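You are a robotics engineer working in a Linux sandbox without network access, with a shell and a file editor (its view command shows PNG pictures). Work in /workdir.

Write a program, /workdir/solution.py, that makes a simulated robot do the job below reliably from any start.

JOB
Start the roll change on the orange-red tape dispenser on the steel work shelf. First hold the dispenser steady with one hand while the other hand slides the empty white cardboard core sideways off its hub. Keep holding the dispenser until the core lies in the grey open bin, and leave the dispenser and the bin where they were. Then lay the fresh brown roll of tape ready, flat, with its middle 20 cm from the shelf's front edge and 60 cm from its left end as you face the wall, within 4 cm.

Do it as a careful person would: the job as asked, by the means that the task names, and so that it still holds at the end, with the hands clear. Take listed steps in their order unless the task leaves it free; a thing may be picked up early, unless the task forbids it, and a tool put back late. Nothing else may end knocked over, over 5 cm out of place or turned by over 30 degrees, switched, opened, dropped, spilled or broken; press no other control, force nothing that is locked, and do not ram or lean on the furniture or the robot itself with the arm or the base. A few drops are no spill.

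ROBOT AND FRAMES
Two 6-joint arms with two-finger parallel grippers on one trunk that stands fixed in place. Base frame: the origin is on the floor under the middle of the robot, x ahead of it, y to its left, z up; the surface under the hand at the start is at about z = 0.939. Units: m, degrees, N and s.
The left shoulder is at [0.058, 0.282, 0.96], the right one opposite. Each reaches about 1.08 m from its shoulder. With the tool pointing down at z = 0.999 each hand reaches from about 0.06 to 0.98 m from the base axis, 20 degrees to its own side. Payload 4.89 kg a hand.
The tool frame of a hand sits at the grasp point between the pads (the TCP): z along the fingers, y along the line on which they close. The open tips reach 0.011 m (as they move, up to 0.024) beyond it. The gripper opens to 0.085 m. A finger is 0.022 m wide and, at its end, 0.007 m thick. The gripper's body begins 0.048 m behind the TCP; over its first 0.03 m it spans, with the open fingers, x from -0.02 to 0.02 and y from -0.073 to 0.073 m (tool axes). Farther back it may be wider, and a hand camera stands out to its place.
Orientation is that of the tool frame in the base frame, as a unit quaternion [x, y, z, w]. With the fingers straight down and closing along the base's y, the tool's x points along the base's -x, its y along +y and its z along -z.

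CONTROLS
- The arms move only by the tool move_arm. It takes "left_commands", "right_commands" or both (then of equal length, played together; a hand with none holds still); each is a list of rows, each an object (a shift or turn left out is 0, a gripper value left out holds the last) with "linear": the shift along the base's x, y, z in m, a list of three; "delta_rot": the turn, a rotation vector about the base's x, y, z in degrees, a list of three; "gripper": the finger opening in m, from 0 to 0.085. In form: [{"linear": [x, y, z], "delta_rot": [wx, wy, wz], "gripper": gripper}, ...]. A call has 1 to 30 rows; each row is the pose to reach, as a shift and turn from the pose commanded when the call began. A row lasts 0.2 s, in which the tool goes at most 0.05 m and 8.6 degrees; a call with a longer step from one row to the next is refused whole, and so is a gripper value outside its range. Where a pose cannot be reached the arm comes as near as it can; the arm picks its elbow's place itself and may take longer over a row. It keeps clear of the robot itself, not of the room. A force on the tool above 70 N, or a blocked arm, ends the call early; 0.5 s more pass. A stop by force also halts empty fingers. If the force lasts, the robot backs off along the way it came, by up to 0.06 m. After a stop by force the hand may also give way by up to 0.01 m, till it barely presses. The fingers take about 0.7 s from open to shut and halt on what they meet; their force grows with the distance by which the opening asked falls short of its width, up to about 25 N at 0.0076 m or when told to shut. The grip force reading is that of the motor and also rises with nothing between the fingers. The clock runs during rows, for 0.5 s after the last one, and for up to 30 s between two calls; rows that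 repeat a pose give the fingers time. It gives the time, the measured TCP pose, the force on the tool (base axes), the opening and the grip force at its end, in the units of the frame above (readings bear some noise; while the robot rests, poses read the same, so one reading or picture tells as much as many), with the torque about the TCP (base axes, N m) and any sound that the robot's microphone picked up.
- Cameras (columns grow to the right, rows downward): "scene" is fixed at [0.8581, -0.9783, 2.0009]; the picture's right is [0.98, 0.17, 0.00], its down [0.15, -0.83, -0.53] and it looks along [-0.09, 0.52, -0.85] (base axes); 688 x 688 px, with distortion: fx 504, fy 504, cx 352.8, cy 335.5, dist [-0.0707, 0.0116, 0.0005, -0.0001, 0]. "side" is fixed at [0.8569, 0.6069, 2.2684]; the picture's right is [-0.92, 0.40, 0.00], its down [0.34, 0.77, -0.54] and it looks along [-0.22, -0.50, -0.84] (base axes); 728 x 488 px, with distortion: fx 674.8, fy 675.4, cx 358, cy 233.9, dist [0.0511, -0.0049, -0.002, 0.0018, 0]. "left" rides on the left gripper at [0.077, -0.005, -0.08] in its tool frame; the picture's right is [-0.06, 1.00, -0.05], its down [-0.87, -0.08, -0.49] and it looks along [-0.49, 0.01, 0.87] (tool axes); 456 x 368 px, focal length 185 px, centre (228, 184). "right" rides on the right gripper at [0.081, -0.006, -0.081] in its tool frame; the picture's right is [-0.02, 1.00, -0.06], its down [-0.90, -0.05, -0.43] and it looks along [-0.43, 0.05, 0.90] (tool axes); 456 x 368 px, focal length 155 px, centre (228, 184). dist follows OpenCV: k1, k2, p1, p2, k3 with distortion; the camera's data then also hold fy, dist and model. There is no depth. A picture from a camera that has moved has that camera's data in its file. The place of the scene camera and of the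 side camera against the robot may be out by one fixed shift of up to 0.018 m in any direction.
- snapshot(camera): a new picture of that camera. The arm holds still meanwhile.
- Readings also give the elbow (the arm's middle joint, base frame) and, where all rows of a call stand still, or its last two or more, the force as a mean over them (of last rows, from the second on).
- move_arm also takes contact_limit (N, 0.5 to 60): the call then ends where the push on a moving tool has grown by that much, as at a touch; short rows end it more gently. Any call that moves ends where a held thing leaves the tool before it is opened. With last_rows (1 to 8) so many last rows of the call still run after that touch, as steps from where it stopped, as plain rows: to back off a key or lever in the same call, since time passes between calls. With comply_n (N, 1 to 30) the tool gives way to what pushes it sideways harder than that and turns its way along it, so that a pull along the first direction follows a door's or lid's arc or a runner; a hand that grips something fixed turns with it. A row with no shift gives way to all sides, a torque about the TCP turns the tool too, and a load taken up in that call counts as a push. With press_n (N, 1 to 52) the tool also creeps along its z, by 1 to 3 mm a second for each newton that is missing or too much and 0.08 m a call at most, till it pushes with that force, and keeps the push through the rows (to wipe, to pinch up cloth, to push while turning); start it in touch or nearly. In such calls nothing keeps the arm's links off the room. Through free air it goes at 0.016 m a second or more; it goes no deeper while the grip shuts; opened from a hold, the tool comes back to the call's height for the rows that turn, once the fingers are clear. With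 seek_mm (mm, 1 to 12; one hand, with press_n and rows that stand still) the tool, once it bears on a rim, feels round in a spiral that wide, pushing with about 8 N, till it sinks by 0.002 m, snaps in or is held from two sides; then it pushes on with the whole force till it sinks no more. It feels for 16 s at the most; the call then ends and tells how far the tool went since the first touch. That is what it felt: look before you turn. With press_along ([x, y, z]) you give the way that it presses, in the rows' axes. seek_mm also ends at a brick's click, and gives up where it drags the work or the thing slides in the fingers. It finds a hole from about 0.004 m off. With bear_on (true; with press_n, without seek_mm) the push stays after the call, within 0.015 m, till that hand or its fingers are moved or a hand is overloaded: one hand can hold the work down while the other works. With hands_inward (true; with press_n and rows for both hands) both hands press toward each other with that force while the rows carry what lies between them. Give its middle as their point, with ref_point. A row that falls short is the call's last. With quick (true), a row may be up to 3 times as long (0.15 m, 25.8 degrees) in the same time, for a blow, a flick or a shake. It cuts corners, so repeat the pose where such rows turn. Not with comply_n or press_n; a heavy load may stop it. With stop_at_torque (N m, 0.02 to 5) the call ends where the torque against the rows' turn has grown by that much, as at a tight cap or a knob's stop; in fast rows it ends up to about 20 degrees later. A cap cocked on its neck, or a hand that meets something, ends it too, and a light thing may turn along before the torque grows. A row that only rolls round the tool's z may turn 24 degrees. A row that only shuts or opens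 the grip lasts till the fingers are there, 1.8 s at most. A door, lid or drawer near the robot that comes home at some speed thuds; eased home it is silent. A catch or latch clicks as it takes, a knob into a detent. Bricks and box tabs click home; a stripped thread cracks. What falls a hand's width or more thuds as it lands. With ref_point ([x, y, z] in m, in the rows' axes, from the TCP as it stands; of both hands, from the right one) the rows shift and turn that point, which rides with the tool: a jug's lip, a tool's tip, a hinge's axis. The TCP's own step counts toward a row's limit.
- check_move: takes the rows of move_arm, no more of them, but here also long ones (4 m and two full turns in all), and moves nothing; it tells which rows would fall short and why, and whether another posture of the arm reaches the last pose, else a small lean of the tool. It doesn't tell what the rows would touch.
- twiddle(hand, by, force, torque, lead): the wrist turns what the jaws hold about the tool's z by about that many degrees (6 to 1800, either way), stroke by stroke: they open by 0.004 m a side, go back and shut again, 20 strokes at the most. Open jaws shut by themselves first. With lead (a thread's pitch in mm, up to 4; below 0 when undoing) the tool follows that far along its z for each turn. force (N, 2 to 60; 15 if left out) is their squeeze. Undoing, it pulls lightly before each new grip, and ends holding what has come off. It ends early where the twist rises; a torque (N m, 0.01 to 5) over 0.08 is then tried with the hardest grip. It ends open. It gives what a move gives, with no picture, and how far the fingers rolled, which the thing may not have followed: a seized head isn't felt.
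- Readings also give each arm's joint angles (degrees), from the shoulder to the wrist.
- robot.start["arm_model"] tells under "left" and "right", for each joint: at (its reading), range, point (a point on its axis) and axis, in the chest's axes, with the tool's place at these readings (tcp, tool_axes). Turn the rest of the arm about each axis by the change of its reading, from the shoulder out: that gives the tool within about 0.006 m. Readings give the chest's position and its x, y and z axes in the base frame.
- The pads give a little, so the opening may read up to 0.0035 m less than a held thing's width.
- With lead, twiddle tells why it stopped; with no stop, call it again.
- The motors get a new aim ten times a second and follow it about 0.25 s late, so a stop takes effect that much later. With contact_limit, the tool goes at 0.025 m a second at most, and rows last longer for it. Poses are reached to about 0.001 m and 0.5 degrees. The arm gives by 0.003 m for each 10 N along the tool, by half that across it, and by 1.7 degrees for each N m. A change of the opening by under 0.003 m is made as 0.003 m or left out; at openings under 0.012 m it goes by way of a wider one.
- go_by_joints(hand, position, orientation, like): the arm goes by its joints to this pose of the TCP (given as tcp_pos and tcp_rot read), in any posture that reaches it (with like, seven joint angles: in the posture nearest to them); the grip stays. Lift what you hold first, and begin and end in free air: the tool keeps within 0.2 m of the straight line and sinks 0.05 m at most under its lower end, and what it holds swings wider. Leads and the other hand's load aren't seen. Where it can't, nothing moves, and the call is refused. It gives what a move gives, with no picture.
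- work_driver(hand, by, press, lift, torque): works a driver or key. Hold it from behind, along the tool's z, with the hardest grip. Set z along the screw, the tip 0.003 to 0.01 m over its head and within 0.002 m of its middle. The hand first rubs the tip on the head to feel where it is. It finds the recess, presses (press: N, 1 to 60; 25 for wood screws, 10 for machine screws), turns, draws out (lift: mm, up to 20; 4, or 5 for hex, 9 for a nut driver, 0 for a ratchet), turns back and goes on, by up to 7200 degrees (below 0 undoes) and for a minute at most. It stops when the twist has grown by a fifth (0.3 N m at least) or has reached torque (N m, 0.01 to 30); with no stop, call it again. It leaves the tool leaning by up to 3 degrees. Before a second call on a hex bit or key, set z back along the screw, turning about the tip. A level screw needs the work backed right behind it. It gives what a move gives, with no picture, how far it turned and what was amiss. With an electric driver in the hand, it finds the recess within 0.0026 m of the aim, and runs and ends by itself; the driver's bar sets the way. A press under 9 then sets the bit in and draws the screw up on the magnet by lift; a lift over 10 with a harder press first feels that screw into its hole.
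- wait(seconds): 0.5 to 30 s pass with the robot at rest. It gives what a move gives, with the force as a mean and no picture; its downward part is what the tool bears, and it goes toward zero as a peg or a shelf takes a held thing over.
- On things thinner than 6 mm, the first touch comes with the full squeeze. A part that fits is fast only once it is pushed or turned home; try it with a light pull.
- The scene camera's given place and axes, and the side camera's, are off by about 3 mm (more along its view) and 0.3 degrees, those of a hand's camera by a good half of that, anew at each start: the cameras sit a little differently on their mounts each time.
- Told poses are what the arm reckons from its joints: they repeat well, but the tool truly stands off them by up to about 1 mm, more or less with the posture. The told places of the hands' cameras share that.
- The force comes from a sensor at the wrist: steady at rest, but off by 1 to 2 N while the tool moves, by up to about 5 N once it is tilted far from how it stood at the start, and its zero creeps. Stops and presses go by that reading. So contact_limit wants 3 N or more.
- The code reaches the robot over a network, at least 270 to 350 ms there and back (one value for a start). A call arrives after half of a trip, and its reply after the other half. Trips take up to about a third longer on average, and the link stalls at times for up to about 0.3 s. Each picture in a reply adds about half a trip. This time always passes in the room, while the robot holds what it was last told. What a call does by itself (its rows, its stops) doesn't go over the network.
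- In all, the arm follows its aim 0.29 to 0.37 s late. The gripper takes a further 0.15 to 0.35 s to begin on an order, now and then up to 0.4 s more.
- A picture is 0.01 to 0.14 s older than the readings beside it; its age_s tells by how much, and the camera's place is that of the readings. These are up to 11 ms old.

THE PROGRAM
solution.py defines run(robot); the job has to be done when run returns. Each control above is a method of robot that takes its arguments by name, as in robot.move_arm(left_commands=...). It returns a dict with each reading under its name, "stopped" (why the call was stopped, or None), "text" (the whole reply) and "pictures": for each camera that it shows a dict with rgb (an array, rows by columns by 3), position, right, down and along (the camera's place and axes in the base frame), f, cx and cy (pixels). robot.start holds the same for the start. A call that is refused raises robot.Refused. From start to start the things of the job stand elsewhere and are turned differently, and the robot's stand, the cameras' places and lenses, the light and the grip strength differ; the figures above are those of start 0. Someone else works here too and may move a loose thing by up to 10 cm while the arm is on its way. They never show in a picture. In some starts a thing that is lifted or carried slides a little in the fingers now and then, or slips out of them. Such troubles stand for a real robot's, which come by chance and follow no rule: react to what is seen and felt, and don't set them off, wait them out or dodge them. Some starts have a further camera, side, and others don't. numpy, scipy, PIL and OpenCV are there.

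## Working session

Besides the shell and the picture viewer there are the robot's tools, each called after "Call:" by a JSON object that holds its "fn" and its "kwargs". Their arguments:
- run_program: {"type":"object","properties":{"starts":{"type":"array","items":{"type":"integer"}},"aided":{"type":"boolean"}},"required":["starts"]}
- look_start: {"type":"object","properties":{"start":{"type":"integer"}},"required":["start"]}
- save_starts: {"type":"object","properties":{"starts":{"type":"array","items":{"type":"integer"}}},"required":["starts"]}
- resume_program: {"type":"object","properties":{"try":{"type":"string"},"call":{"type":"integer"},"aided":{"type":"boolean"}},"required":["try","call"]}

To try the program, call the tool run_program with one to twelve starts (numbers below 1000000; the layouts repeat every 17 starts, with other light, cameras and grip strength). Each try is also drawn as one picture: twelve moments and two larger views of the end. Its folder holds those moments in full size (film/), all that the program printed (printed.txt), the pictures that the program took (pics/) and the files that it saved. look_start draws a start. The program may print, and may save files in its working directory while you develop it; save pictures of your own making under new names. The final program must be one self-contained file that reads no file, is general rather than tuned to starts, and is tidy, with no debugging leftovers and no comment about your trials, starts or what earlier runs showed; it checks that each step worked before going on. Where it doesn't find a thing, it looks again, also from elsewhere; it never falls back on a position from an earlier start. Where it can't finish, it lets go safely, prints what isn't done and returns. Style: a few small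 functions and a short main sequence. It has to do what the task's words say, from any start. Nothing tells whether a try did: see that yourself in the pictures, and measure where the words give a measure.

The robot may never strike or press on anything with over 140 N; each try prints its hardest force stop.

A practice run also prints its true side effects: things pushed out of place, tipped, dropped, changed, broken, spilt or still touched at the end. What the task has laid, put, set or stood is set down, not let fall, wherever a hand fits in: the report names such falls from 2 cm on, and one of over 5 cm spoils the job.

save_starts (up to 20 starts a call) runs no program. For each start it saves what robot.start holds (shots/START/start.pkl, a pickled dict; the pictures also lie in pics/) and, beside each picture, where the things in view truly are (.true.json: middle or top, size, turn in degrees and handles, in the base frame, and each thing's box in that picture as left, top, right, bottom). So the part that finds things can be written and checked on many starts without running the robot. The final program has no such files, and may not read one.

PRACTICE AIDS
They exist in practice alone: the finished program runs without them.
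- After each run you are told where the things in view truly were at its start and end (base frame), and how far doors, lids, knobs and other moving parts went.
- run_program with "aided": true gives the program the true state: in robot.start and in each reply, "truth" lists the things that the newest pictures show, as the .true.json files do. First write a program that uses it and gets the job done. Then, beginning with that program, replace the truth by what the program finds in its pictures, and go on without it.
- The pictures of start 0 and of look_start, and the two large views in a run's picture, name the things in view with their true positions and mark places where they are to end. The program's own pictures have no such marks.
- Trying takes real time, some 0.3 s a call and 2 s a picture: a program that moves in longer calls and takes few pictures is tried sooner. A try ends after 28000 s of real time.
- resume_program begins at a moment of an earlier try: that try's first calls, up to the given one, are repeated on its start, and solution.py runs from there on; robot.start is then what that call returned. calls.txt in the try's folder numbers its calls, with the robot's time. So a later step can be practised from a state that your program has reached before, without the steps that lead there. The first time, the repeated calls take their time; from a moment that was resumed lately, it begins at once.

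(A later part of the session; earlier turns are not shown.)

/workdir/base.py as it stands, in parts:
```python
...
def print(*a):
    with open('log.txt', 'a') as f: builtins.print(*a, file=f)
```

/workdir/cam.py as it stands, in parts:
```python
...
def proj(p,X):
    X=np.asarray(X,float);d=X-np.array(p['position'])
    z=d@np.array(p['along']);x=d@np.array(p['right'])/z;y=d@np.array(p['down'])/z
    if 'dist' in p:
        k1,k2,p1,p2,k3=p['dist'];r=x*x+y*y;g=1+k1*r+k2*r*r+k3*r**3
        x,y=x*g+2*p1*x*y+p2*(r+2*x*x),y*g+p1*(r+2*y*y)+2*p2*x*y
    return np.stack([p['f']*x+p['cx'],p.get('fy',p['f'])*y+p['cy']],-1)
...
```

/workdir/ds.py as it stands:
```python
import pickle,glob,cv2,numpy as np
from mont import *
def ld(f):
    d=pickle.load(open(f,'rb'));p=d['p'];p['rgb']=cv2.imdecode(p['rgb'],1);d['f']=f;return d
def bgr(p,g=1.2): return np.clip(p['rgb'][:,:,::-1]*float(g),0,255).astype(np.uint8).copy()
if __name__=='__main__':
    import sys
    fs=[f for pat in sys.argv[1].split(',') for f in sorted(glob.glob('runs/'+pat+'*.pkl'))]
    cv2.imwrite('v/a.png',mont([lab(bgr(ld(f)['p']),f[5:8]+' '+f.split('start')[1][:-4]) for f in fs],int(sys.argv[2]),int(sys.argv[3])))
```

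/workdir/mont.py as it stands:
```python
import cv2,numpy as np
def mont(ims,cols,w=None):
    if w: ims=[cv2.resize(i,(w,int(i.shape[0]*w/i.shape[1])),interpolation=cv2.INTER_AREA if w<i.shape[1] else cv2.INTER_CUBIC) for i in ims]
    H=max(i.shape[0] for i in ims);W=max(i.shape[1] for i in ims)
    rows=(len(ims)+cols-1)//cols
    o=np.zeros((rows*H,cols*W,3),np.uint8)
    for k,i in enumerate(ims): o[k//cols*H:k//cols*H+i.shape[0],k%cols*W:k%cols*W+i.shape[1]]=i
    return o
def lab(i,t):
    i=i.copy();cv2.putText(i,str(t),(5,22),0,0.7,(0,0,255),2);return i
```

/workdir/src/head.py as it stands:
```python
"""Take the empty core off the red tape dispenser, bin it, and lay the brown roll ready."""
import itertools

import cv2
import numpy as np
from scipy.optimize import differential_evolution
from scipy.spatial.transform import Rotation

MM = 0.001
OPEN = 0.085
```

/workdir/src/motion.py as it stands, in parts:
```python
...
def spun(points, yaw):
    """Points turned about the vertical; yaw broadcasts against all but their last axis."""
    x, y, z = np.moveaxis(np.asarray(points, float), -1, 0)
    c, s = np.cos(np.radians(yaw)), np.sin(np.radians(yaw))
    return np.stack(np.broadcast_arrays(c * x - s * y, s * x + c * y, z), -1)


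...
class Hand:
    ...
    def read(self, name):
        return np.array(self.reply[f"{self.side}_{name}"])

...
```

View /workdir/v/a.png

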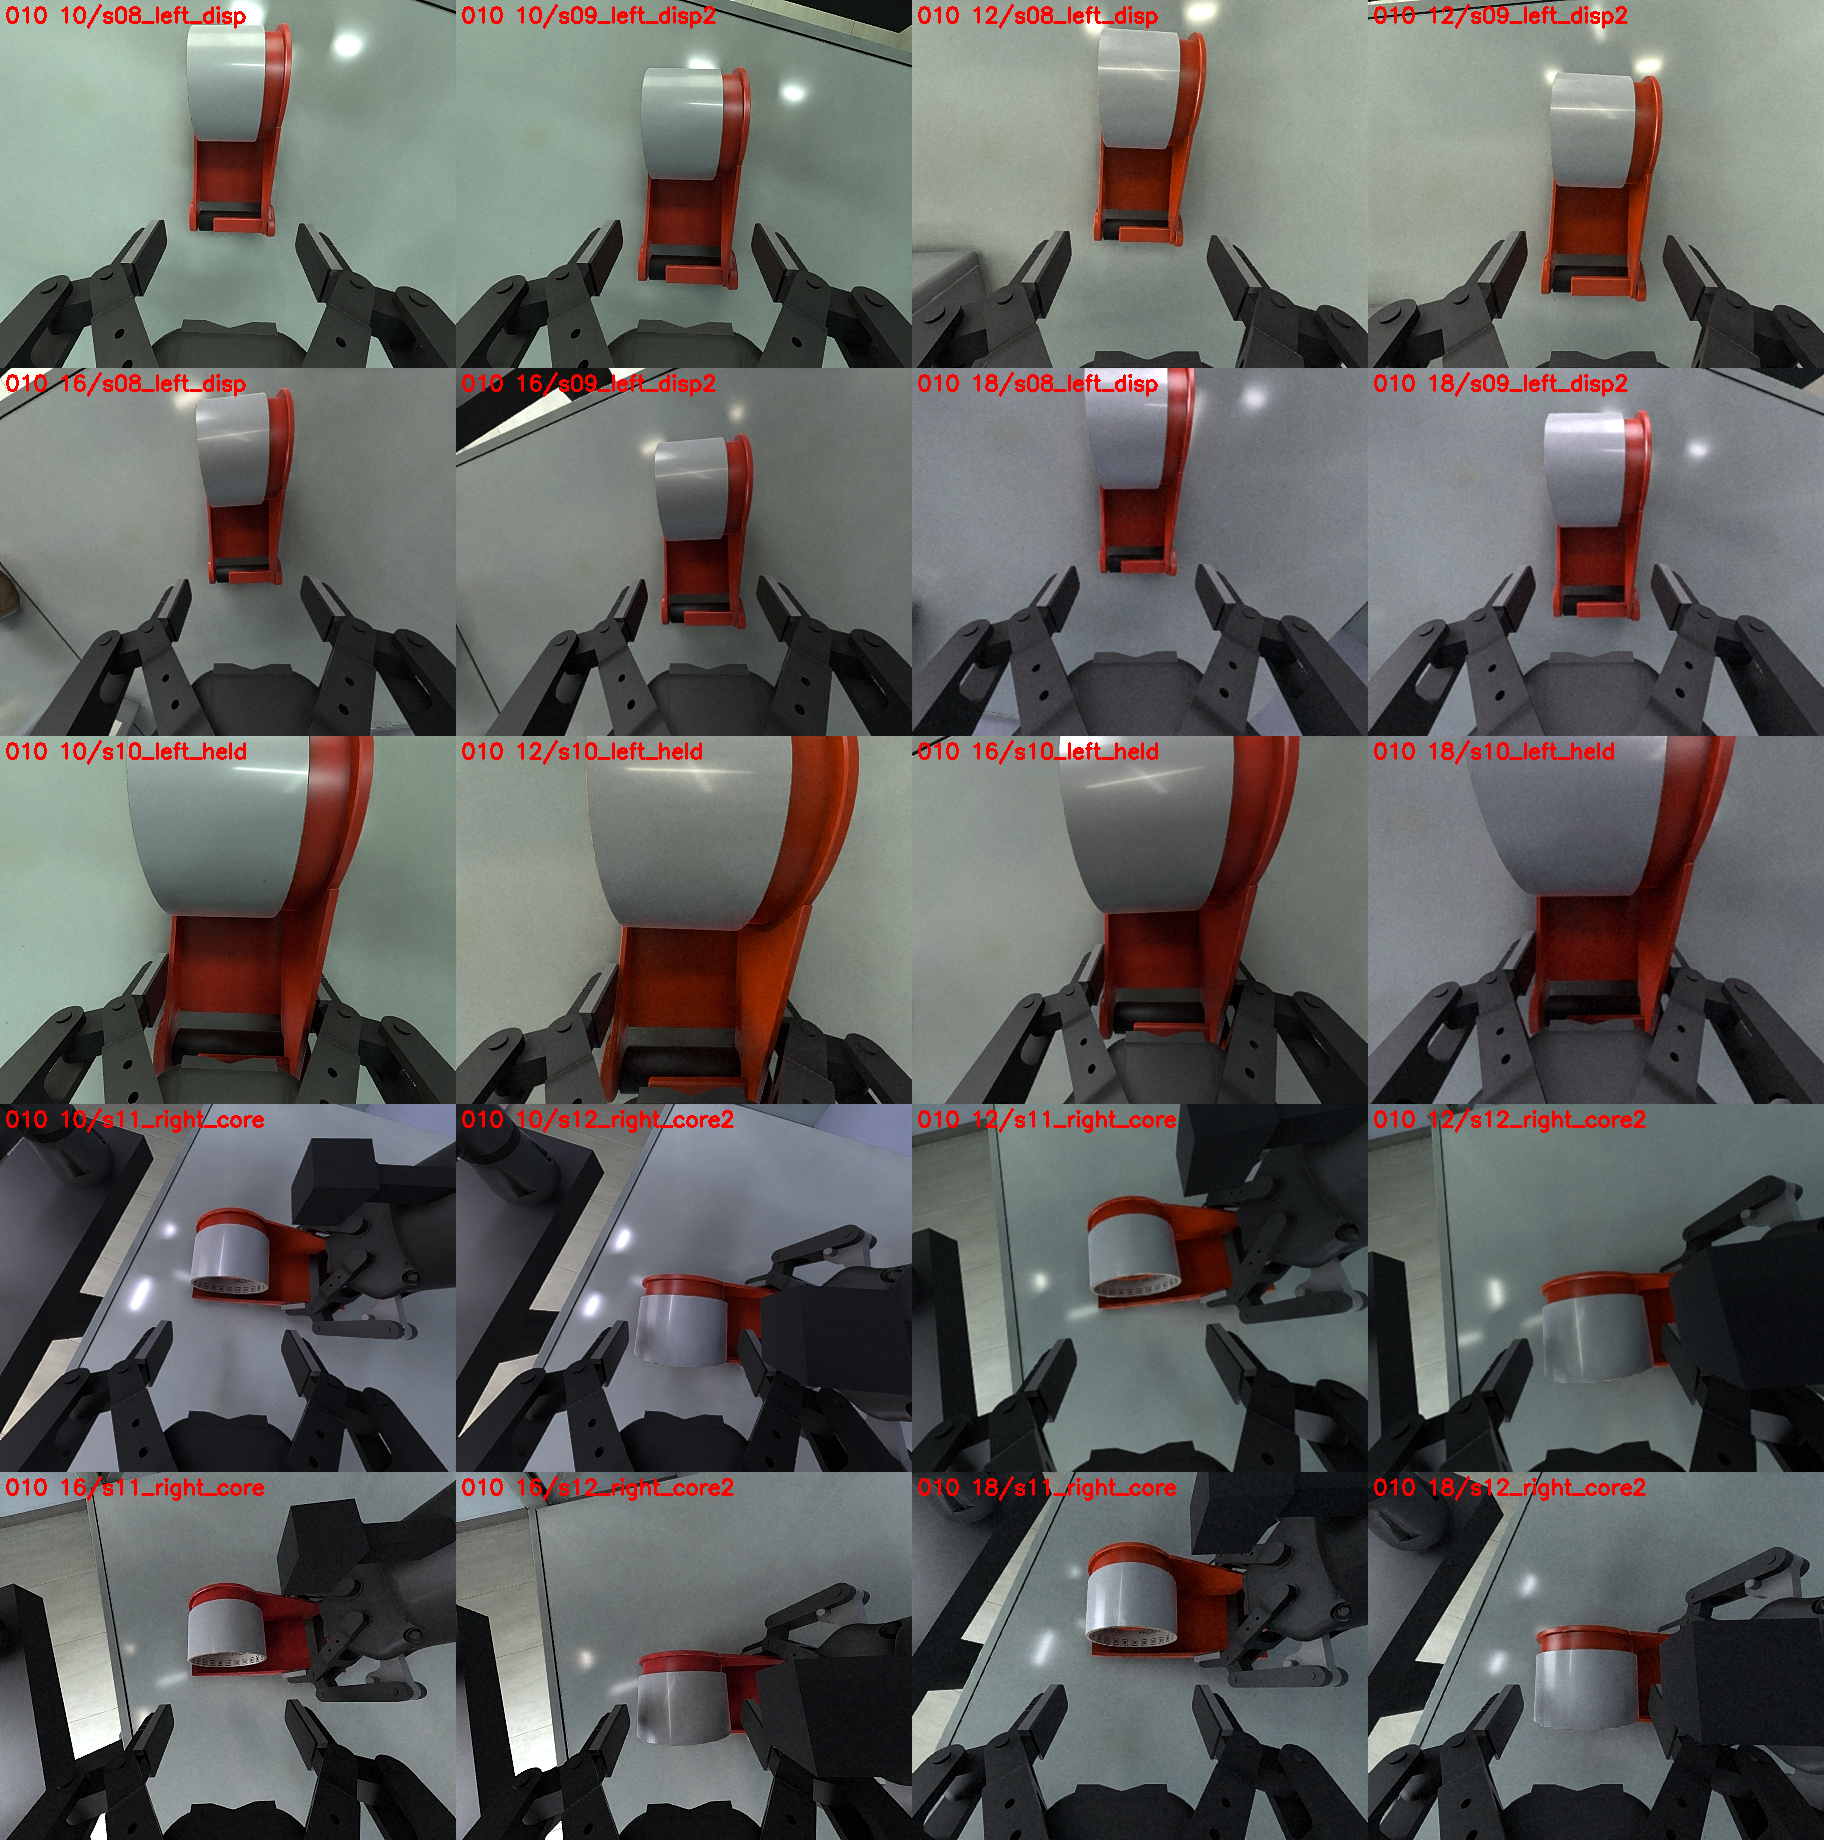

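```bash
cd /workdir && cat > src/see.py <<'EOF'


# ---------------------------------------------------------------- outlines of the things, in mm
# An outline is an array of samples: point, direction, the side it is seen from, and a radius
# where the sample stands for the silhouette of a cylinder round it.

def line(*corners, facing=(0, 0, 0), radius=0, every=6):
    samples = []
    for a, b in itertools.pairwise(np.array(corners, float)):
        length = np.linalg.norm(b - a)
        for point in np.linspace(a, b, 2 * int(length / every + 1) + 1)[1::2]:
            samples.append([*point * MM, *(b - a) / length, *facing, radius * MM])
    return np.array(samples)


def circle(middle, axis, radius, hidden=True, count=36):
    """A circle round the y or z axis; hidden: its far half can't be seen."""
    out = Rotation.from_rotvec(np.outer(np.arange(count) * 2 * np.pi / count, axis)).apply([1, 0, 0])
    return np.c_[(middle + radius * out) * MM, np.cross(axis, out), hidden * out, np.zeros(count)]


def tube(a, b, radius):
    axis = np.subtract(b, a) / np.linalg.norm(np.subtract(b, a))
    return np.r_[circle(a, axis, radius), circle(b, axis, radius, hidden=not axis[2]),
                 line(a, b, radius=radius), line(a, b, radius=-radius)]


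FINGERS = np.concatenate(
    [line((11, side * 42.5, -24), (11, side * 42.5, 11), (-11, side * 42.5, 11), (-11, side * 42.5, -24), every=3)
     for side in (-1, 1)])
DISPENSER = np.r_[
    tube((-45, 20, 44), (-45, -28, 44), 41),
    circle((-45, 35, 44), (0, 1, 0), 45),
    line((-15, 35, 78), (31, 35, 60), (67, 35, 49)),
    line((-90, -39.5, 10), (-45, -39.5, 10), (0, -39.5, 14), (40, -39.5, 22), (58, -39.5, 28)),
    line((-90, -39.5, 0), (58, -39.5, 0), facing=(0, -1, 0)),
    line((-90, 39.5, 0), (58, 39.5, 0), facing=(0, 1, 0)),
    line((-90, -39, 0), (-90, 39, 0), facing=(-1, 0, 0)),
    line((65, -34, 4), (65, 28, 4)),
    line((72, 31, 45), (72, -20, 45), (86, -20, 45), (86, 31, 45))]
ROLL = np.r_[tube((0, 0, 0), (0, 0, 48), 53), circle((0, 0, 48), (0, 0, 1), 41, hidden=False)]
CORE_FLAT = tube((0, 0, 0), (0, 0, 48), 41)
CORE_ON_EDGE = tube((0, 24, 41), (0, -24, 41), 41)
BIN = np.concatenate(
    [line((0, 117, 125), (s * 74, 117, 125), (s * 74, -117, 125), (s * 72, -115, 63), (0, -115, 63), every=16)
     for s in (-1, 1)]
    + [line((s * 72, -115, 63), (s * 70, -112, 0), (s * 70, 112, 0), (s * 74, 117, 125),
            facing=(s, 0, 0), every=16) for s in (-1, 1)]
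    + [line((-70, s * 112, 0), (70, s * 112, 0), facing=(0, s, 0), every=16) for s in (-1, 1)])
SHELF_CORNER = np.r_[line((0, -700, 0), (0, 0, 0), (500, 0, 0), every=20),
                     line((12, -700, 0), (12, -40, 0), every=40)]


# ---------------------------------------------------------------- finding outlines in pictures

class View:
    """A hand camera's picture, with its edges as numbers whose angle is twice the edge's."""

    def __init__(self, picture):
        self.eye = np.array(picture["position"], float)
        self.axes = np.array([picture[name] for name in ("right", "down", "along")], float)
        self.focal, self.centre = picture["f"], picture["cx"] + 1j * picture["cy"]
        self.rgb = cv2.GaussianBlur(np.float32(picture["rgb"]), (0, 0), 0.8)
        down, right = np.gradient(np.sqrt(self.rgb + 20), axis=(0, 1))
        edges = ((down - 1j * right) ** 2).sum(-1)
        edges /= cv2.dilate(abs(edges), np.ones((5, 5))) + 10 * np.median(abs(edges)) + 0.005
        self.edges = {blur: gaussian_filter(edges, blur) for blur in (0, 1.5, 4)}

    def match(self, outline, poses, blur):
        """For each pose: the edge found along the outline, and the count of samples in sight."""
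        points, ways, facing, radius = np.split(outline, [3, 6, 9], 1)
        axes = spun(self.axes, -poses[:, 3:]).swapaxes(1, 2)
        rays = points - spun(self.eye - poses[:, :3], -poses[:, 3])[:, None]
        round_ = radius[:, 0] != 0
        aside = np.cross(ways[round_], rays[:, round_])
        rays[:, round_] += aside * radius[round_] / np.sqrt(abs((aside ** 2).sum(-1, keepdims=True) - radius[round_] ** 2))
        (x, y, z), (dx, dy, dz) = np.moveaxis(rays @ axes, -1, 0), np.moveaxis(ways @ axes, -1, 0)
        pixels = self.centre + self.focal * (x + 1j * y) / z.clip(MM)
        height, width = self.rgb.shape[:2]
        seen = ((rays * facing).sum(-1) <= 0) & (abs(pixels.real - width / 2) < width / 2) & (abs(pixels.imag - height / 2) < height / 2)
        heading = (dx * z - x * dz + 1j * (dy * z - y * dz)) ** 2
        edge = map_coordinates(self.edges[blur], [pixels.imag, pixels.real], order=1)
        return ((edge * heading.conj()).real / (abs(heading) + 1e-12) * seen).sum(1), seen.sum(1)


def likeness(outline, views, poses, blur=0):
    """The share of the outline that the pictures show as edges, for each pose."""
    found, seen = np.sum([view.match(outline, np.atleast_2d(poses), blur) for view in views], 0)
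    return found / np.maximum(seen, 0.4 * len(outline) * len(views))


def fit(outline, views, guess, span, steps=(0.012, 0.012, 0.02, 8), tries=5):
    """The pose within about span of the guess that suits the pictures best, and its likeness."""
    span, steps = np.array(span), np.array(steps)
    ticks = [np.arange(-n, n + 1) * step for n, step in zip(span // steps, steps)]
    grid = guess + np.stack(np.meshgrid(*ticks, indexing="ij"), -1)
    poses = grid.reshape(-1, 4)
    scores = np.concatenate([likeness(outline, views, poses[i:i + 500], 4) for i in range(0, len(poses), 500)])
    peaks = np.flatnonzero(scores == maximum_filter(scores.reshape(grid.shape[:-1]), 3).ravel())
    moves, results = np.diag(steps)[span > 0], []
    for pose in poses[peaks[np.argsort(-scores[peaks])[:tries]]]:
        for blur, size in (4, 0.5), (1.5, 0.3), (0, 0.1):
            best = minimize(lambda q: -likeness(outline, views, pose + q @ moves, blur)[0], np.zeros(len(moves)),
                            method="Nelder-Mead", options={"xatol": size / 10, "fatol": 1, "initial_simplex": size * np.eye(len(moves) + 1, len(moves))})
            pose = pose + best.x @ moves
        results.append((pose, -best.fun))
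    return max(results, key=lambda result: result[1])
EOF
python - <<'EOF'
s=open('/workdir/src/head.py').read()
s=s.replace("from scipy.optimize import differential_evolution","from scipy.ndimage import gaussian_filter, map_coordinates, maximum_filter\nfrom scipy.optimize import differential_evolution, minimize")
open('/workdir/src/head.py','w').write(s)
EOF
cat > t.py <<'EOF'
import os,time,sys
os.environ['OMP_NUM_THREADS']='1';os.environ['OPENBLAS_NUM_THREADS']='1'
exec(''.join(open(f'/workdir/src/{n}.py').read() for n in ('head','motion','see','plan')))
from ds import *
np.set_printoptions(precision=2,suppress=True,linewidth=180)
RUNS=sorted(glob.glob('runs/009_*')+glob.glob('runs/010_*'))
def get(run,tag): return ld(sorted(glob.glob(f'{run}/s*_{tag}.pkl'))[0])
def draw(d,outline,pose,zoom=3,crop=None,view=None,gain=1.3,im=None,col=(0,255,0)):
    v=view or View(d['p'])
    if im is None: im=cv2.resize(bgr(d['p'],gain),None,fx=zoom,fy=zoom,interpolation=cv2.INTER_CUBIC)
    P,W,F,r=np.split(outline,[3,6,9],1)
    rays=spun(P,pose[3])+pose[:3]-v.eye;W=spun(W,pose[3]);F=spun(F,pose[3])
    a=np.cross(W,rays);rays=rays+a*r/np.sqrt(abs((a**2).sum(-1,keepdims=True)-r*r))
    c=rays@v.axes.T;px=v.centre+v.focal*(c[:,0]+1j*c[:,1])/c[:,2]
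    px=px[((rays*F).sum(-1)<=0)&(c[:,2]>0.01)];px=(px+.5+.5j)*zoom-.5-.5j
    for q in px: cv2.circle(im,(int(round(q.real)),int(round(q.imag))),1,col,-1)
    if crop:
        m=(px.real.min()+px.real.max())/2,(px.imag.min()+px.imag.max())/2
        im=cv2.getRectSubPix(im,crop,m)
    return im
def toolview(d):
    side='left' if '_left_' in d['f'] else 'right'
    R=Rotation.from_quat(d['r'][side+'_tcp_rot']).as_matrix();v=View(d['p'])
    v.eye=(v.eye-d['r'][side+'_tcp_pos'])@R;v.axes=v.axes@R;return v,R
EOF
cat > t1.py <<'EOF'
from t import *
ims=[]
for run in RUNS:
    o=[]
    for side,tags in (('left',['surveyA','disp']),('right',['surveyA','roll'])):
        for tag in tags:
            d=get(run,side+'_'+tag);v,R=toolview(d)
            p,s=fit(FINGERS,[v],np.zeros(4),(.002,.002,.002,0),(.004,.004,.004,1));o+=[p[:3]*1000,round(s,2)]
            if len(ims)<4 and tag in('disp','roll'): ims.append(draw(d,FINGERS,p,4,(860,440),v,2))
    print(run[-7:],*o)
cv2.imwrite('v/a.png',mont(ims,2))
EOF
time python t1.py
```

```text
start17 [ 3.9  -2.22 -2.47] 0.51 [ 3.61 -1.89 -2.57] 0.52 [ 3.46 -1.44 -3.38] 0.68 [ 3.23 -1.51 -3.33] 0.66
_start6 [ 4.27 -1.98 -0.41] 0.7 [ 3.96 -1.72 -0.32] 0.71 [ 1.73 -0.44 -2.34] 0.5 [ 1.05 -0.52 -1.53] 0.58
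_start7 [2.94 0.72 0.37] 0.49 [1.65 0.13 0.53] 0.53 [ 2.08 -2.26 -2.47] 0.58 [ 2.02 -2.36 -2.56] 0.59
_start8 [ 3.62 -2.44  1.06] 0.7 [ 3.82 -1.85  1.82] 0.7 [ 5.09 -1.02 -2.71] 0.52 [ 4.78 -1.17 -2.94] 0.56
start10 [4.67 0.23 1.09] 0.5 [4.41 0.05 0.86] 0.5 [ 1.71 -1.71 -0.54] 0.61 [ 1.75 -1.75 -0.58] 0.46
start11 [ 2.25 -1.73  0.02] 0.55 [ 2.21 -1.29 -0.36] 0.58 [ 2.78  0.11 -2.59] 0.51 [ 2.41  0.37 -2.  ] 0.46
start12 [ 1.92 -0.36  0.94] 0.49 [ 2.13 -0.22  0.61] 0.48 [ 3.92 -2.43 -4.92] 0.6 [ 4.27 -2.28 -5.17] 0.52
start13 [ 2.75 -2.24  3.31] 0.47 [ 1.74 -1.85  3.63] 0.5 [ 3.07 -0.56 -2.06] 0.57 [ 3.15  0.13 -1.79] 0.61
start14 [ 1.07 -1.09 -4.57] 0.68 [ 1.   -0.61 -5.24] 0.71 [ 0.54 -2.48 -0.55] 0.65 [-0.05 -2.46 -0.15] 0.6
start15 [ 1.   -1.59 -0.16] 0.57 [ 0.65 -1.76 -0.23] 0.59 [ 2.3  -1.69 -2.24] 0.62 [ 1.59 -1.27 -1.98] 0.61
start16 [ 1.56 -2.21  0.67] 0.6 [ 1.46 -2.23  1.49] 0.62 [ 2.52 -2.32 -1.83] 0.5 [ 2.04 -1.78 -0.9 ] 0.49
start18 [ 2.47  0.51 -1.41] 0.59 [ 1.91  0.39 -1.15] 0.67 [ 4.21 -0.15 -2.41] 0.48 [ 3.93  0.14 -1.64] 0.47
start19 [3.36 0.24 1.48] 0.67 [3.12 0.45 1.12] 0.69 [ 2.1  -0.61 -2.78] 0.49 [ 2.28 -0.6  -2.37] 0.54
start20 [ 0.65 -2.47  1.02] 0.63 [ 1.23 -2.11  1.18] 0.69 [ 2.87 -1.61 -3.1 ] 0.6 [ 2.87 -1.49 -2.17] 0.62
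start21 [ 2.22 -1.57  2.46] 0.51 [ 2.47 -1.44  1.3 ] 0.53 [ 1.53 -2.08  0.24] 0.52 [ 1.46 -2.37  0.87] 0.48
_start9 [ 2.69  0.32 -0.42] 0.52 [ 2.9   0.35 -0.7 ] 0.52 [ 1.48 -0.13 -3.41] 0.57 [ 0.98  0.25 -3.04] 0.6
real	0m3.047s
user	0m2.789s
sys	0m0.141s
```

View /workdir/v/a.png

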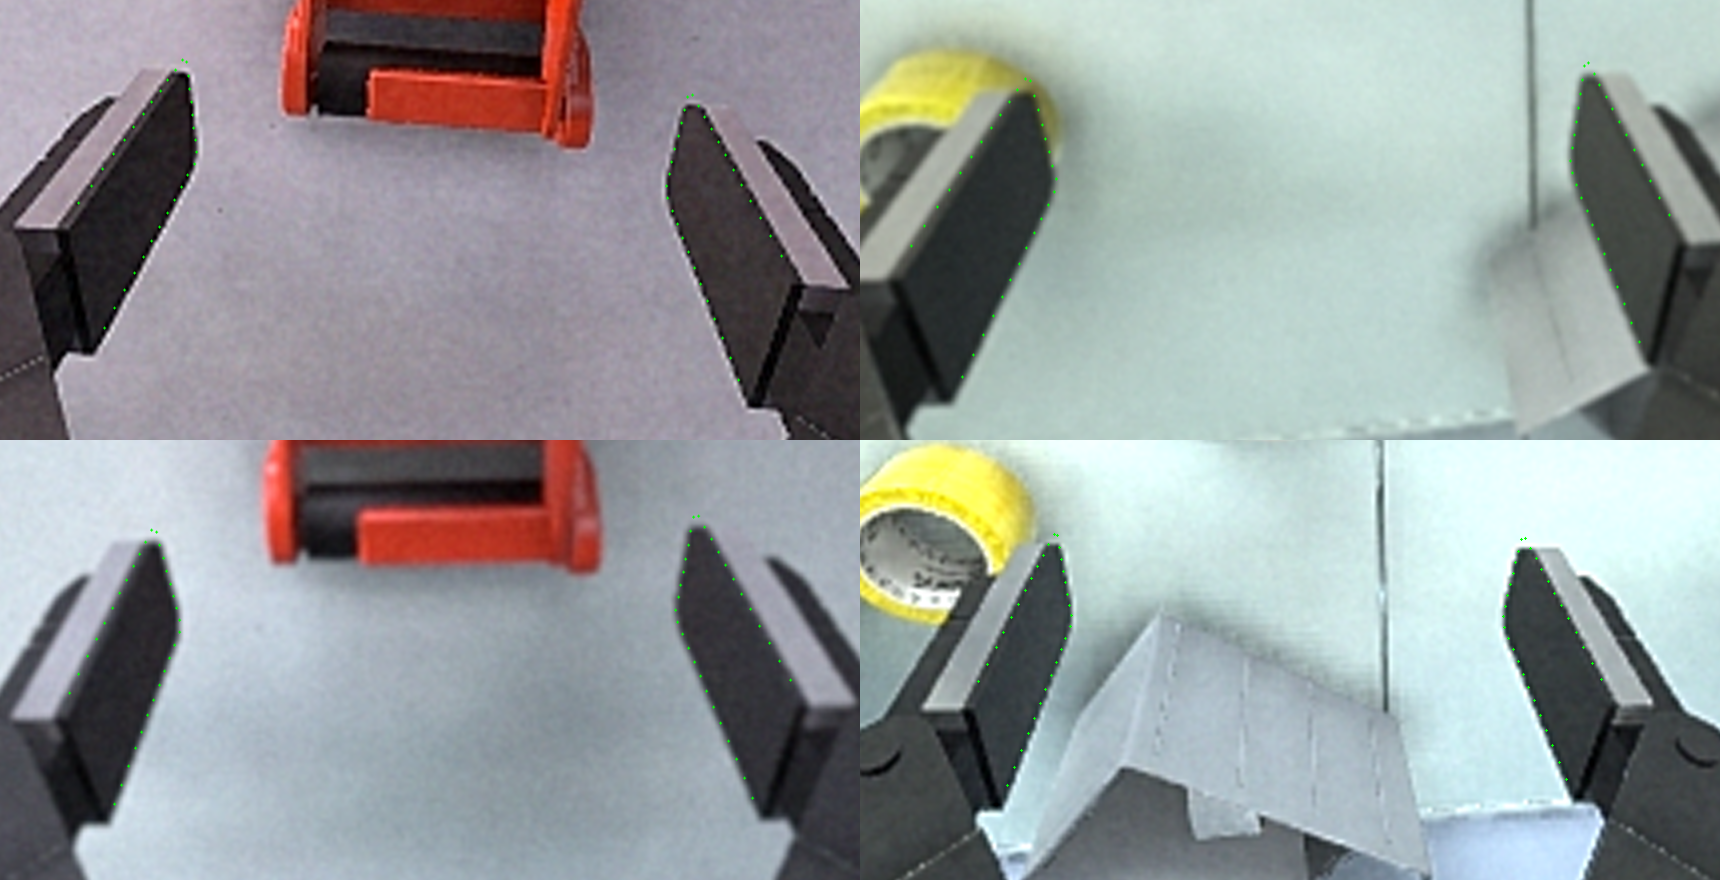

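```bash
cd /workdir && sed -i 's/picture\["cx"\] + 1j \* picture\["cy"\]/complex(picture["cx"] - 0.5, picture["cy"] - 0.5)/' src/see.py && cat > t2.py <<'EOF'
from t import *
ims=[];A=[]
def err(p,T): return np.r_[spun(p[:3]-T[:3],-T[3])*1000,p[3]-T[3]]
for run in RUNS:
    ds=[get(run,'left_'+t) for t in('surveyA','surveyB','disp','disp2')];T=ds[-1]['T']['dispenser']
    fl,_=fit(FINGERS,[toolview(d)[0] for d in ds],np.zeros(4),(.002,.002,.002,0),(.004,.004,.004,1))
    p,s=fit(DISPENSER,[View(d['p']) for d in ds],T,(.01,.01,.01,5))
    rs=[get(run,'right_'+t) for t in('core','core2')];T2=rs[0]['T']['dispenser']
    fr,_=fit(FINGERS,[toolview(get(run,'right_'+t))[0] for t in ('surveyA','surveyB','core')],np.zeros(4),(.002,.002,.002,0),(.004,.004,.004,1))
    q,s2=fit(DISPENSER,[View(d['p']) for d in rs],T2,(.01,.01,.01,5))
    print(run[-7:],fl[:3]*1000,err(p,T),round(s,2),'|',fr[:3]*1000,err(q,T2),round(s2,2));A.append(np.r_[fl[:3]*1000,err(p,T),fr[:3]*1000,err(q,T2)])
    if run.endswith('start12'): ims=[draw(d,DISPENSER,p,z,(600,760)) for d,z in zip(ds,(6,4,3,3))]+[draw(d,DISPENSER,q,3,(600,760)) for d in rs]
A=np.array(A);print(A.mean(0),A.std(0),sep='\n');print(np.corrcoef(A.T)[:3,3:7]);print(np.corrcoef(A.T)[7:10,10:])
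cv2.imwrite('v/a.png',mont(ims,3))
EOF
time python t2.py
```

```text
start17 [ 3.6  -1.63 -2.46] [-2.14 -1.43 -5.23  0.73] 0.45 | [ 3.09 -1.34 -3.68] [-0.47 -0.13 -1.82  0.09] 0.32
_start6 [ 3.94 -1.73 -0.44] [-1.78 -1.13 -4.24  0.38] 0.43 | [ 0.96 -0.21 -2.22] [-1.7  -0.71 -0.26  1.47] 0.3
_start7 [2.42 0.55 0.07] [10.4  -1.13 -4.73 -1.07] 0.3 | [ 2.1  -2.02 -2.69] [-2.58 -1.48  0.99 -0.08] 0.33
_start8 [ 3.19 -2.06  1.11] [ -2.57  -0.61 -11.72   0.16] 0.46 | [ 4.45 -1.   -2.9 ] [-0.33  0.52  0.37  0.46] 0.29
start10 [4.41 0.55 1.07] [-2.84 -0.29 -4.5   0.03] 0.36 | [ 1.12 -1.57 -0.34] [-2.2  -0.19 -2.14  0.28] 0.33
start11 [ 1.87 -1.16  0.08] [-0.81 -0.84 -2.54 -0.17] 0.37 | [ 2.22  0.6  -2.66] [ 0.22 -1.05 -0.01  0.17] 0.32
start12 [0.37 0.12 0.6 ] [-0.24 -0.65 -2.4   0.42] 0.36 | [ 3.72 -2.32 -5.08] [-2.61 -0.59  3.4   0.17] 0.29
start13 [ 1.28 -1.67  3.5 ] [ -1.87  -0.55 -11.9    0.12] 0.4 | [ 2.67 -0.02 -2.02] [ 0.99  0.62 -1.11  0.28] 0.26
start14 [ 0.88 -0.64 -4.86] [ 1.14 -2.04  1.55 -0.21] 0.36 | [ 0.04 -2.15 -0.87] [-0.85 -1.87 -5.11 -0.65] 0.27
start15 [ 0.34 -1.32 -0.26] [ 0.44 -1.51 -3.51  0.58] 0.4 | [ 1.95 -1.4  -2.56] [-2.41 -1.41  1.62 -0.3 ] 0.3
start16 [ 1.21 -1.92  1.21] [-0.35 -1.6  -5.46  0.26] 0.32 | [ 1.3  -1.77 -1.94] [-1.63 -1.18 -0.69 -0.32] 0.3
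start18 [ 1.56  0.79 -1.56] [-0.76  1.37 -7.49  0.45] 0.41 | [ 2.76 -0.32 -2.32] [-1.09 -0.23  1.48 -0.05] 0.3
start19 [2.7  0.53 1.31] [-2.25  0.98 -9.29  0.35] 0.36 | [ 2.1  -0.32 -2.96] [-0.9  -1.16  1.39 -0.43] 0.33
start20 [ 0.67 -1.94  1.23] [-0.53 -2.9  -3.57  0.55] 0.4 | [ 2.76 -1.12 -2.79] [-1.94 -0.45  2.23  0.14] 0.31
start21 [ 1.7  -1.    1.56] [-1.09 -0.46 -4.03 -0.08] 0.38 | [ 1.35 -1.67 -0.34] [-2.94  0.8  -1.33 -0.11] 0.32
_start9 [ 2.45  0.55 -0.64] [-1.22 -0.04 -1.5  -0.22] 0.38 | [ 0.74  0.15 -3.55] [ 0.03 -2.55  0.58 -0.3 ] 0.31
[ 2.04 -0.75  0.09 -0.41 -0.8  -5.04  0.14  2.08 -1.03 -2.43 -1.28 -0.69 -0.03  0.05]
[1.23 1.05 1.85 2.98 1.02 3.46 0.42 1.11 0.87 1.18 1.12 0.89 1.97 0.47]
[[-0.22  0.29 -0.25 -0.1 ]
 [ 0.29  0.65  0.18 -0.38]
 [-0.17  0.17 -0.61  0.02]]
[[ 0.12  0.54  0.56  0.23]
 [ 0.7  -0.02  0.15  0.29]
 [-0.15  0.22 -0.68 -0.08]]
real	0m9.019s
user	0m8.596s
sys	0m0.399s
```

View /workdir/v/a.png

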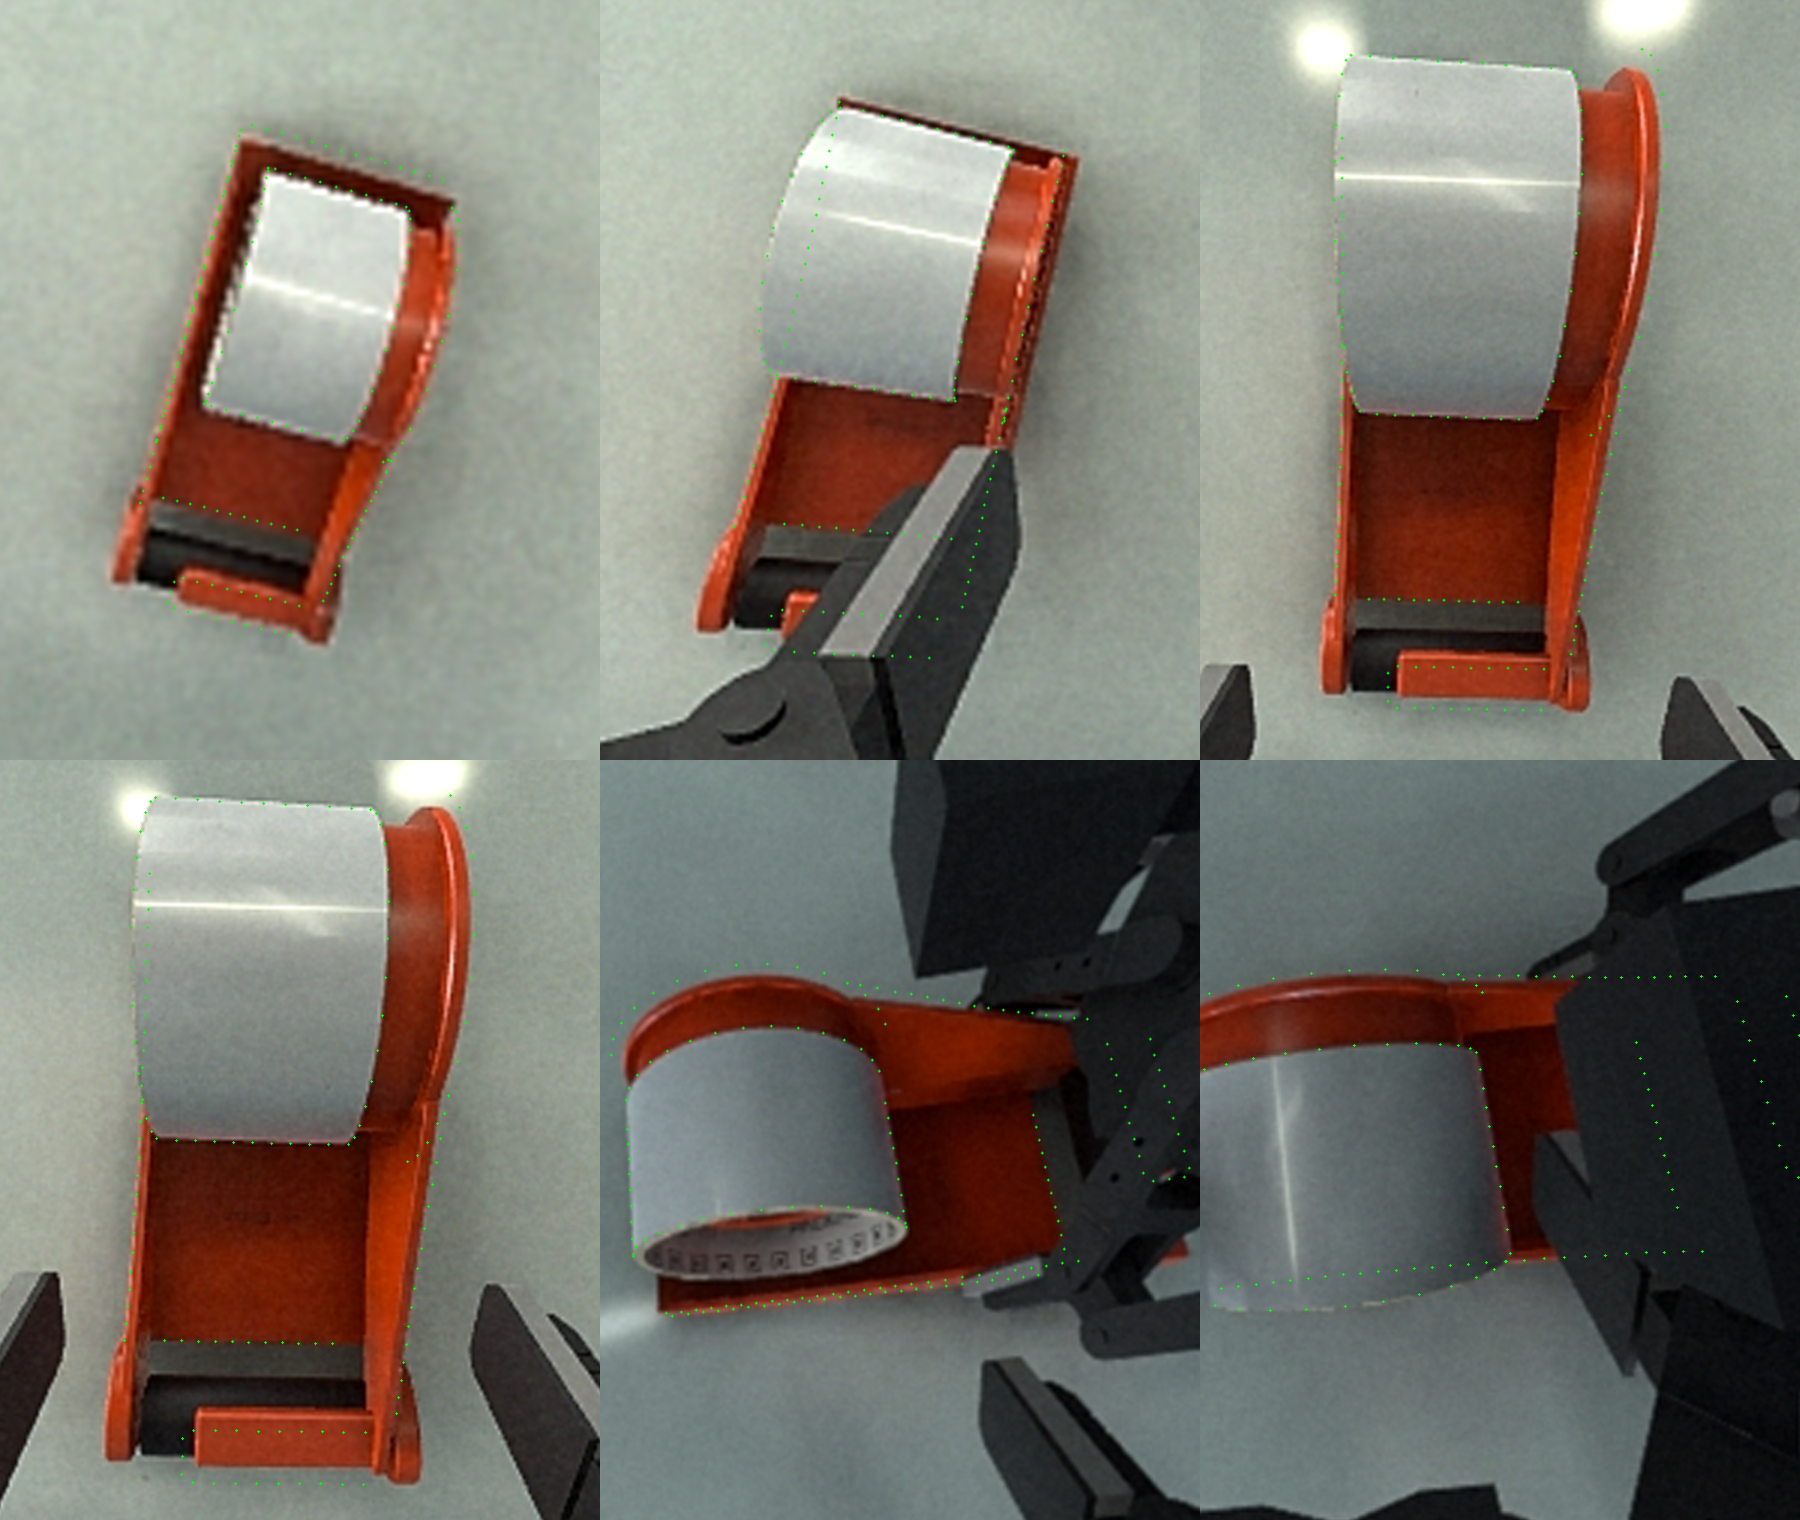

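```bash
cd /workdir && cat > cal1.py <<'EOF'
from t import *
cams={}
for run in RUNS:
    cams[run,'left']=[toolview(get(run,'left_'+t))[0] for t in('surveyA','disp','disp2')]
    cams[run,'right']=[toolview(get(run,'right_'+t))[0] for t in('surveyA','surveyB','roll2')]
def F(q):
    y,xa,xb,tip,yo,xo,rear,tipo=q
    return np.concatenate([l for s in(-1,1) for l in (
      seg((xa,s*y,rear),(xa,s*y,tip-2),12),seg((xa-2,s*y,tip),(xb+2,s*y,tip),7),seg((xb,s*y,tip-2),(xb,s*y,rear),12),
      seg((xo,s*yo,rear),(xo,s*yo,tip-2),12),seg((xa,s*(y+1),tipo),(xo,s*(yo-1),tipo),5),seg((xa,s*(y+1),rear),(xo,s*(yo-1),rear),5))])
def seg(a,b,n): return line(a,b,every=np.linalg.norm(np.subtract(a,b))/(n-.5))
q=np.array([43,12,-10,10,50,12,-26,9.]);off={k:np.zeros(4) for k in cams}
for it in range(5):
    def sc(q,blur):
        q=q.copy();q[5]=q[1];m=F(q);return -np.mean([likeness(m,v[1:2] if it<2 else v,off[k],blur)[0] for k,v in cams.items()])
    r=minimize(sc,q,args=(1.5 if it==0 else 0,),method='Nelder-Mead',options=dict(initial_simplex=q+np.eye(9,8)*(1.5 if it==0 else .4),maxfev=250));q=r.x;q[5]=q[1]
    for k,v in cams.items(): off[k],s=fit(F(q),v,np.zeros(4),(.002,.002,.002,0),(.004,.004,.004,1))
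    O=np.array(list(off.values()))*1000;print(q,r.fun,O.mean(0),O.std(0))
    for k in off: off[k]-=O.mean(0)*[.001,0,.001,0]
print(O[:,:3].T)
print('single view scatter',np.std([fit(F(q),[u],np.zeros(4),(.002,.002,.002,0),(.004,.004,.004,1))[0]-off[k] for k,v in cams.items() for u in v],0)*1000)
ims=[]
for run in RUNS[:4]:
    d=get(run,'left_disp');ims.append(draw(d,F(q),off[run,'left'],4,(860,400),toolview(d)[0],2))
cv2.imwrite('v/a.png',mont(ims,2))
EOF
time python cal1.py
```

```text
[ 46.17   6.61 -16.96  14.83  54.89   6.61 -21.96  16.61] -0.18408416019317234 [ 1.34 -0.75 -1.75  0.  ] [1.3  1.13 2.18 0.  ]
[ 46.58   7.3  -18.19  18.69  55.77   7.3  -23.17  16.32] -0.46576747356531956 [ 0.2  -0.89 -0.    0.  ] [1.25 1.04 2.11 0.  ]
[ 46.75   7.25 -18.4   19.27  56.04   7.25 -23.03  13.45] -0.5238053471951807 [-0.01 -0.89  0.01  0.  ] [1.26 1.05 2.1  0.  ]
[ 46.83   7.11 -18.58  19.43  56.13   7.11 -22.91  13.62] -0.5247754877920836 [-0.   -0.89  0.01  0.  ] [1.27 1.05 2.11 0.  ]
[ 46.9    7.01 -18.72  19.59  56.21   7.01 -22.81  13.75] -0.5248853820388839 [ 0.   -0.89 -0.    0.  ] [1.27 1.05 2.11 0.  ]
[[ 1.89  1.1   1.36 -1.85 -0.12  0.16  1.35  2.52  1.96 -0.97 -0.29 -0.27 -0.77  1.91  0.02  0.77 -1.78 -2.59 -1.87  0.08 -1.19 -0.56 -0.06  1.38  0.87 -0.23 -1.27  0.85 -0.17
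  -1.2   0.26 -1.23]
 [-1.61 -1.9  -1.79  0.21  0.8  -1.85 -1.86 -0.49  0.59 -1.05 -1.58  0.8   0.54 -2.64 -2.15 -0.42 -1.01 -2.38 -1.23 -1.64 -1.47 -1.73  0.65 -0.6   0.46 -0.9  -2.42 -0.84 -0.86
  -1.15  0.62  0.44]
 [-1.35 -2.3   1.03 -0.41  1.26 -1.98  3.27 -2.11  2.16  1.12  1.36 -1.85  1.47 -4.19  4.85 -0.76 -3.81  0.83  0.57 -1.25  2.01 -0.82 -0.42 -1.63  2.83 -1.76  2.39 -1.64  2.7
   1.06 -0.14 -2.5 ]]
single view scatter [0.21 0.2  0.27 0.  ]
real	0m26.293s
user	0m25.668s
sys	0m0.612s
```

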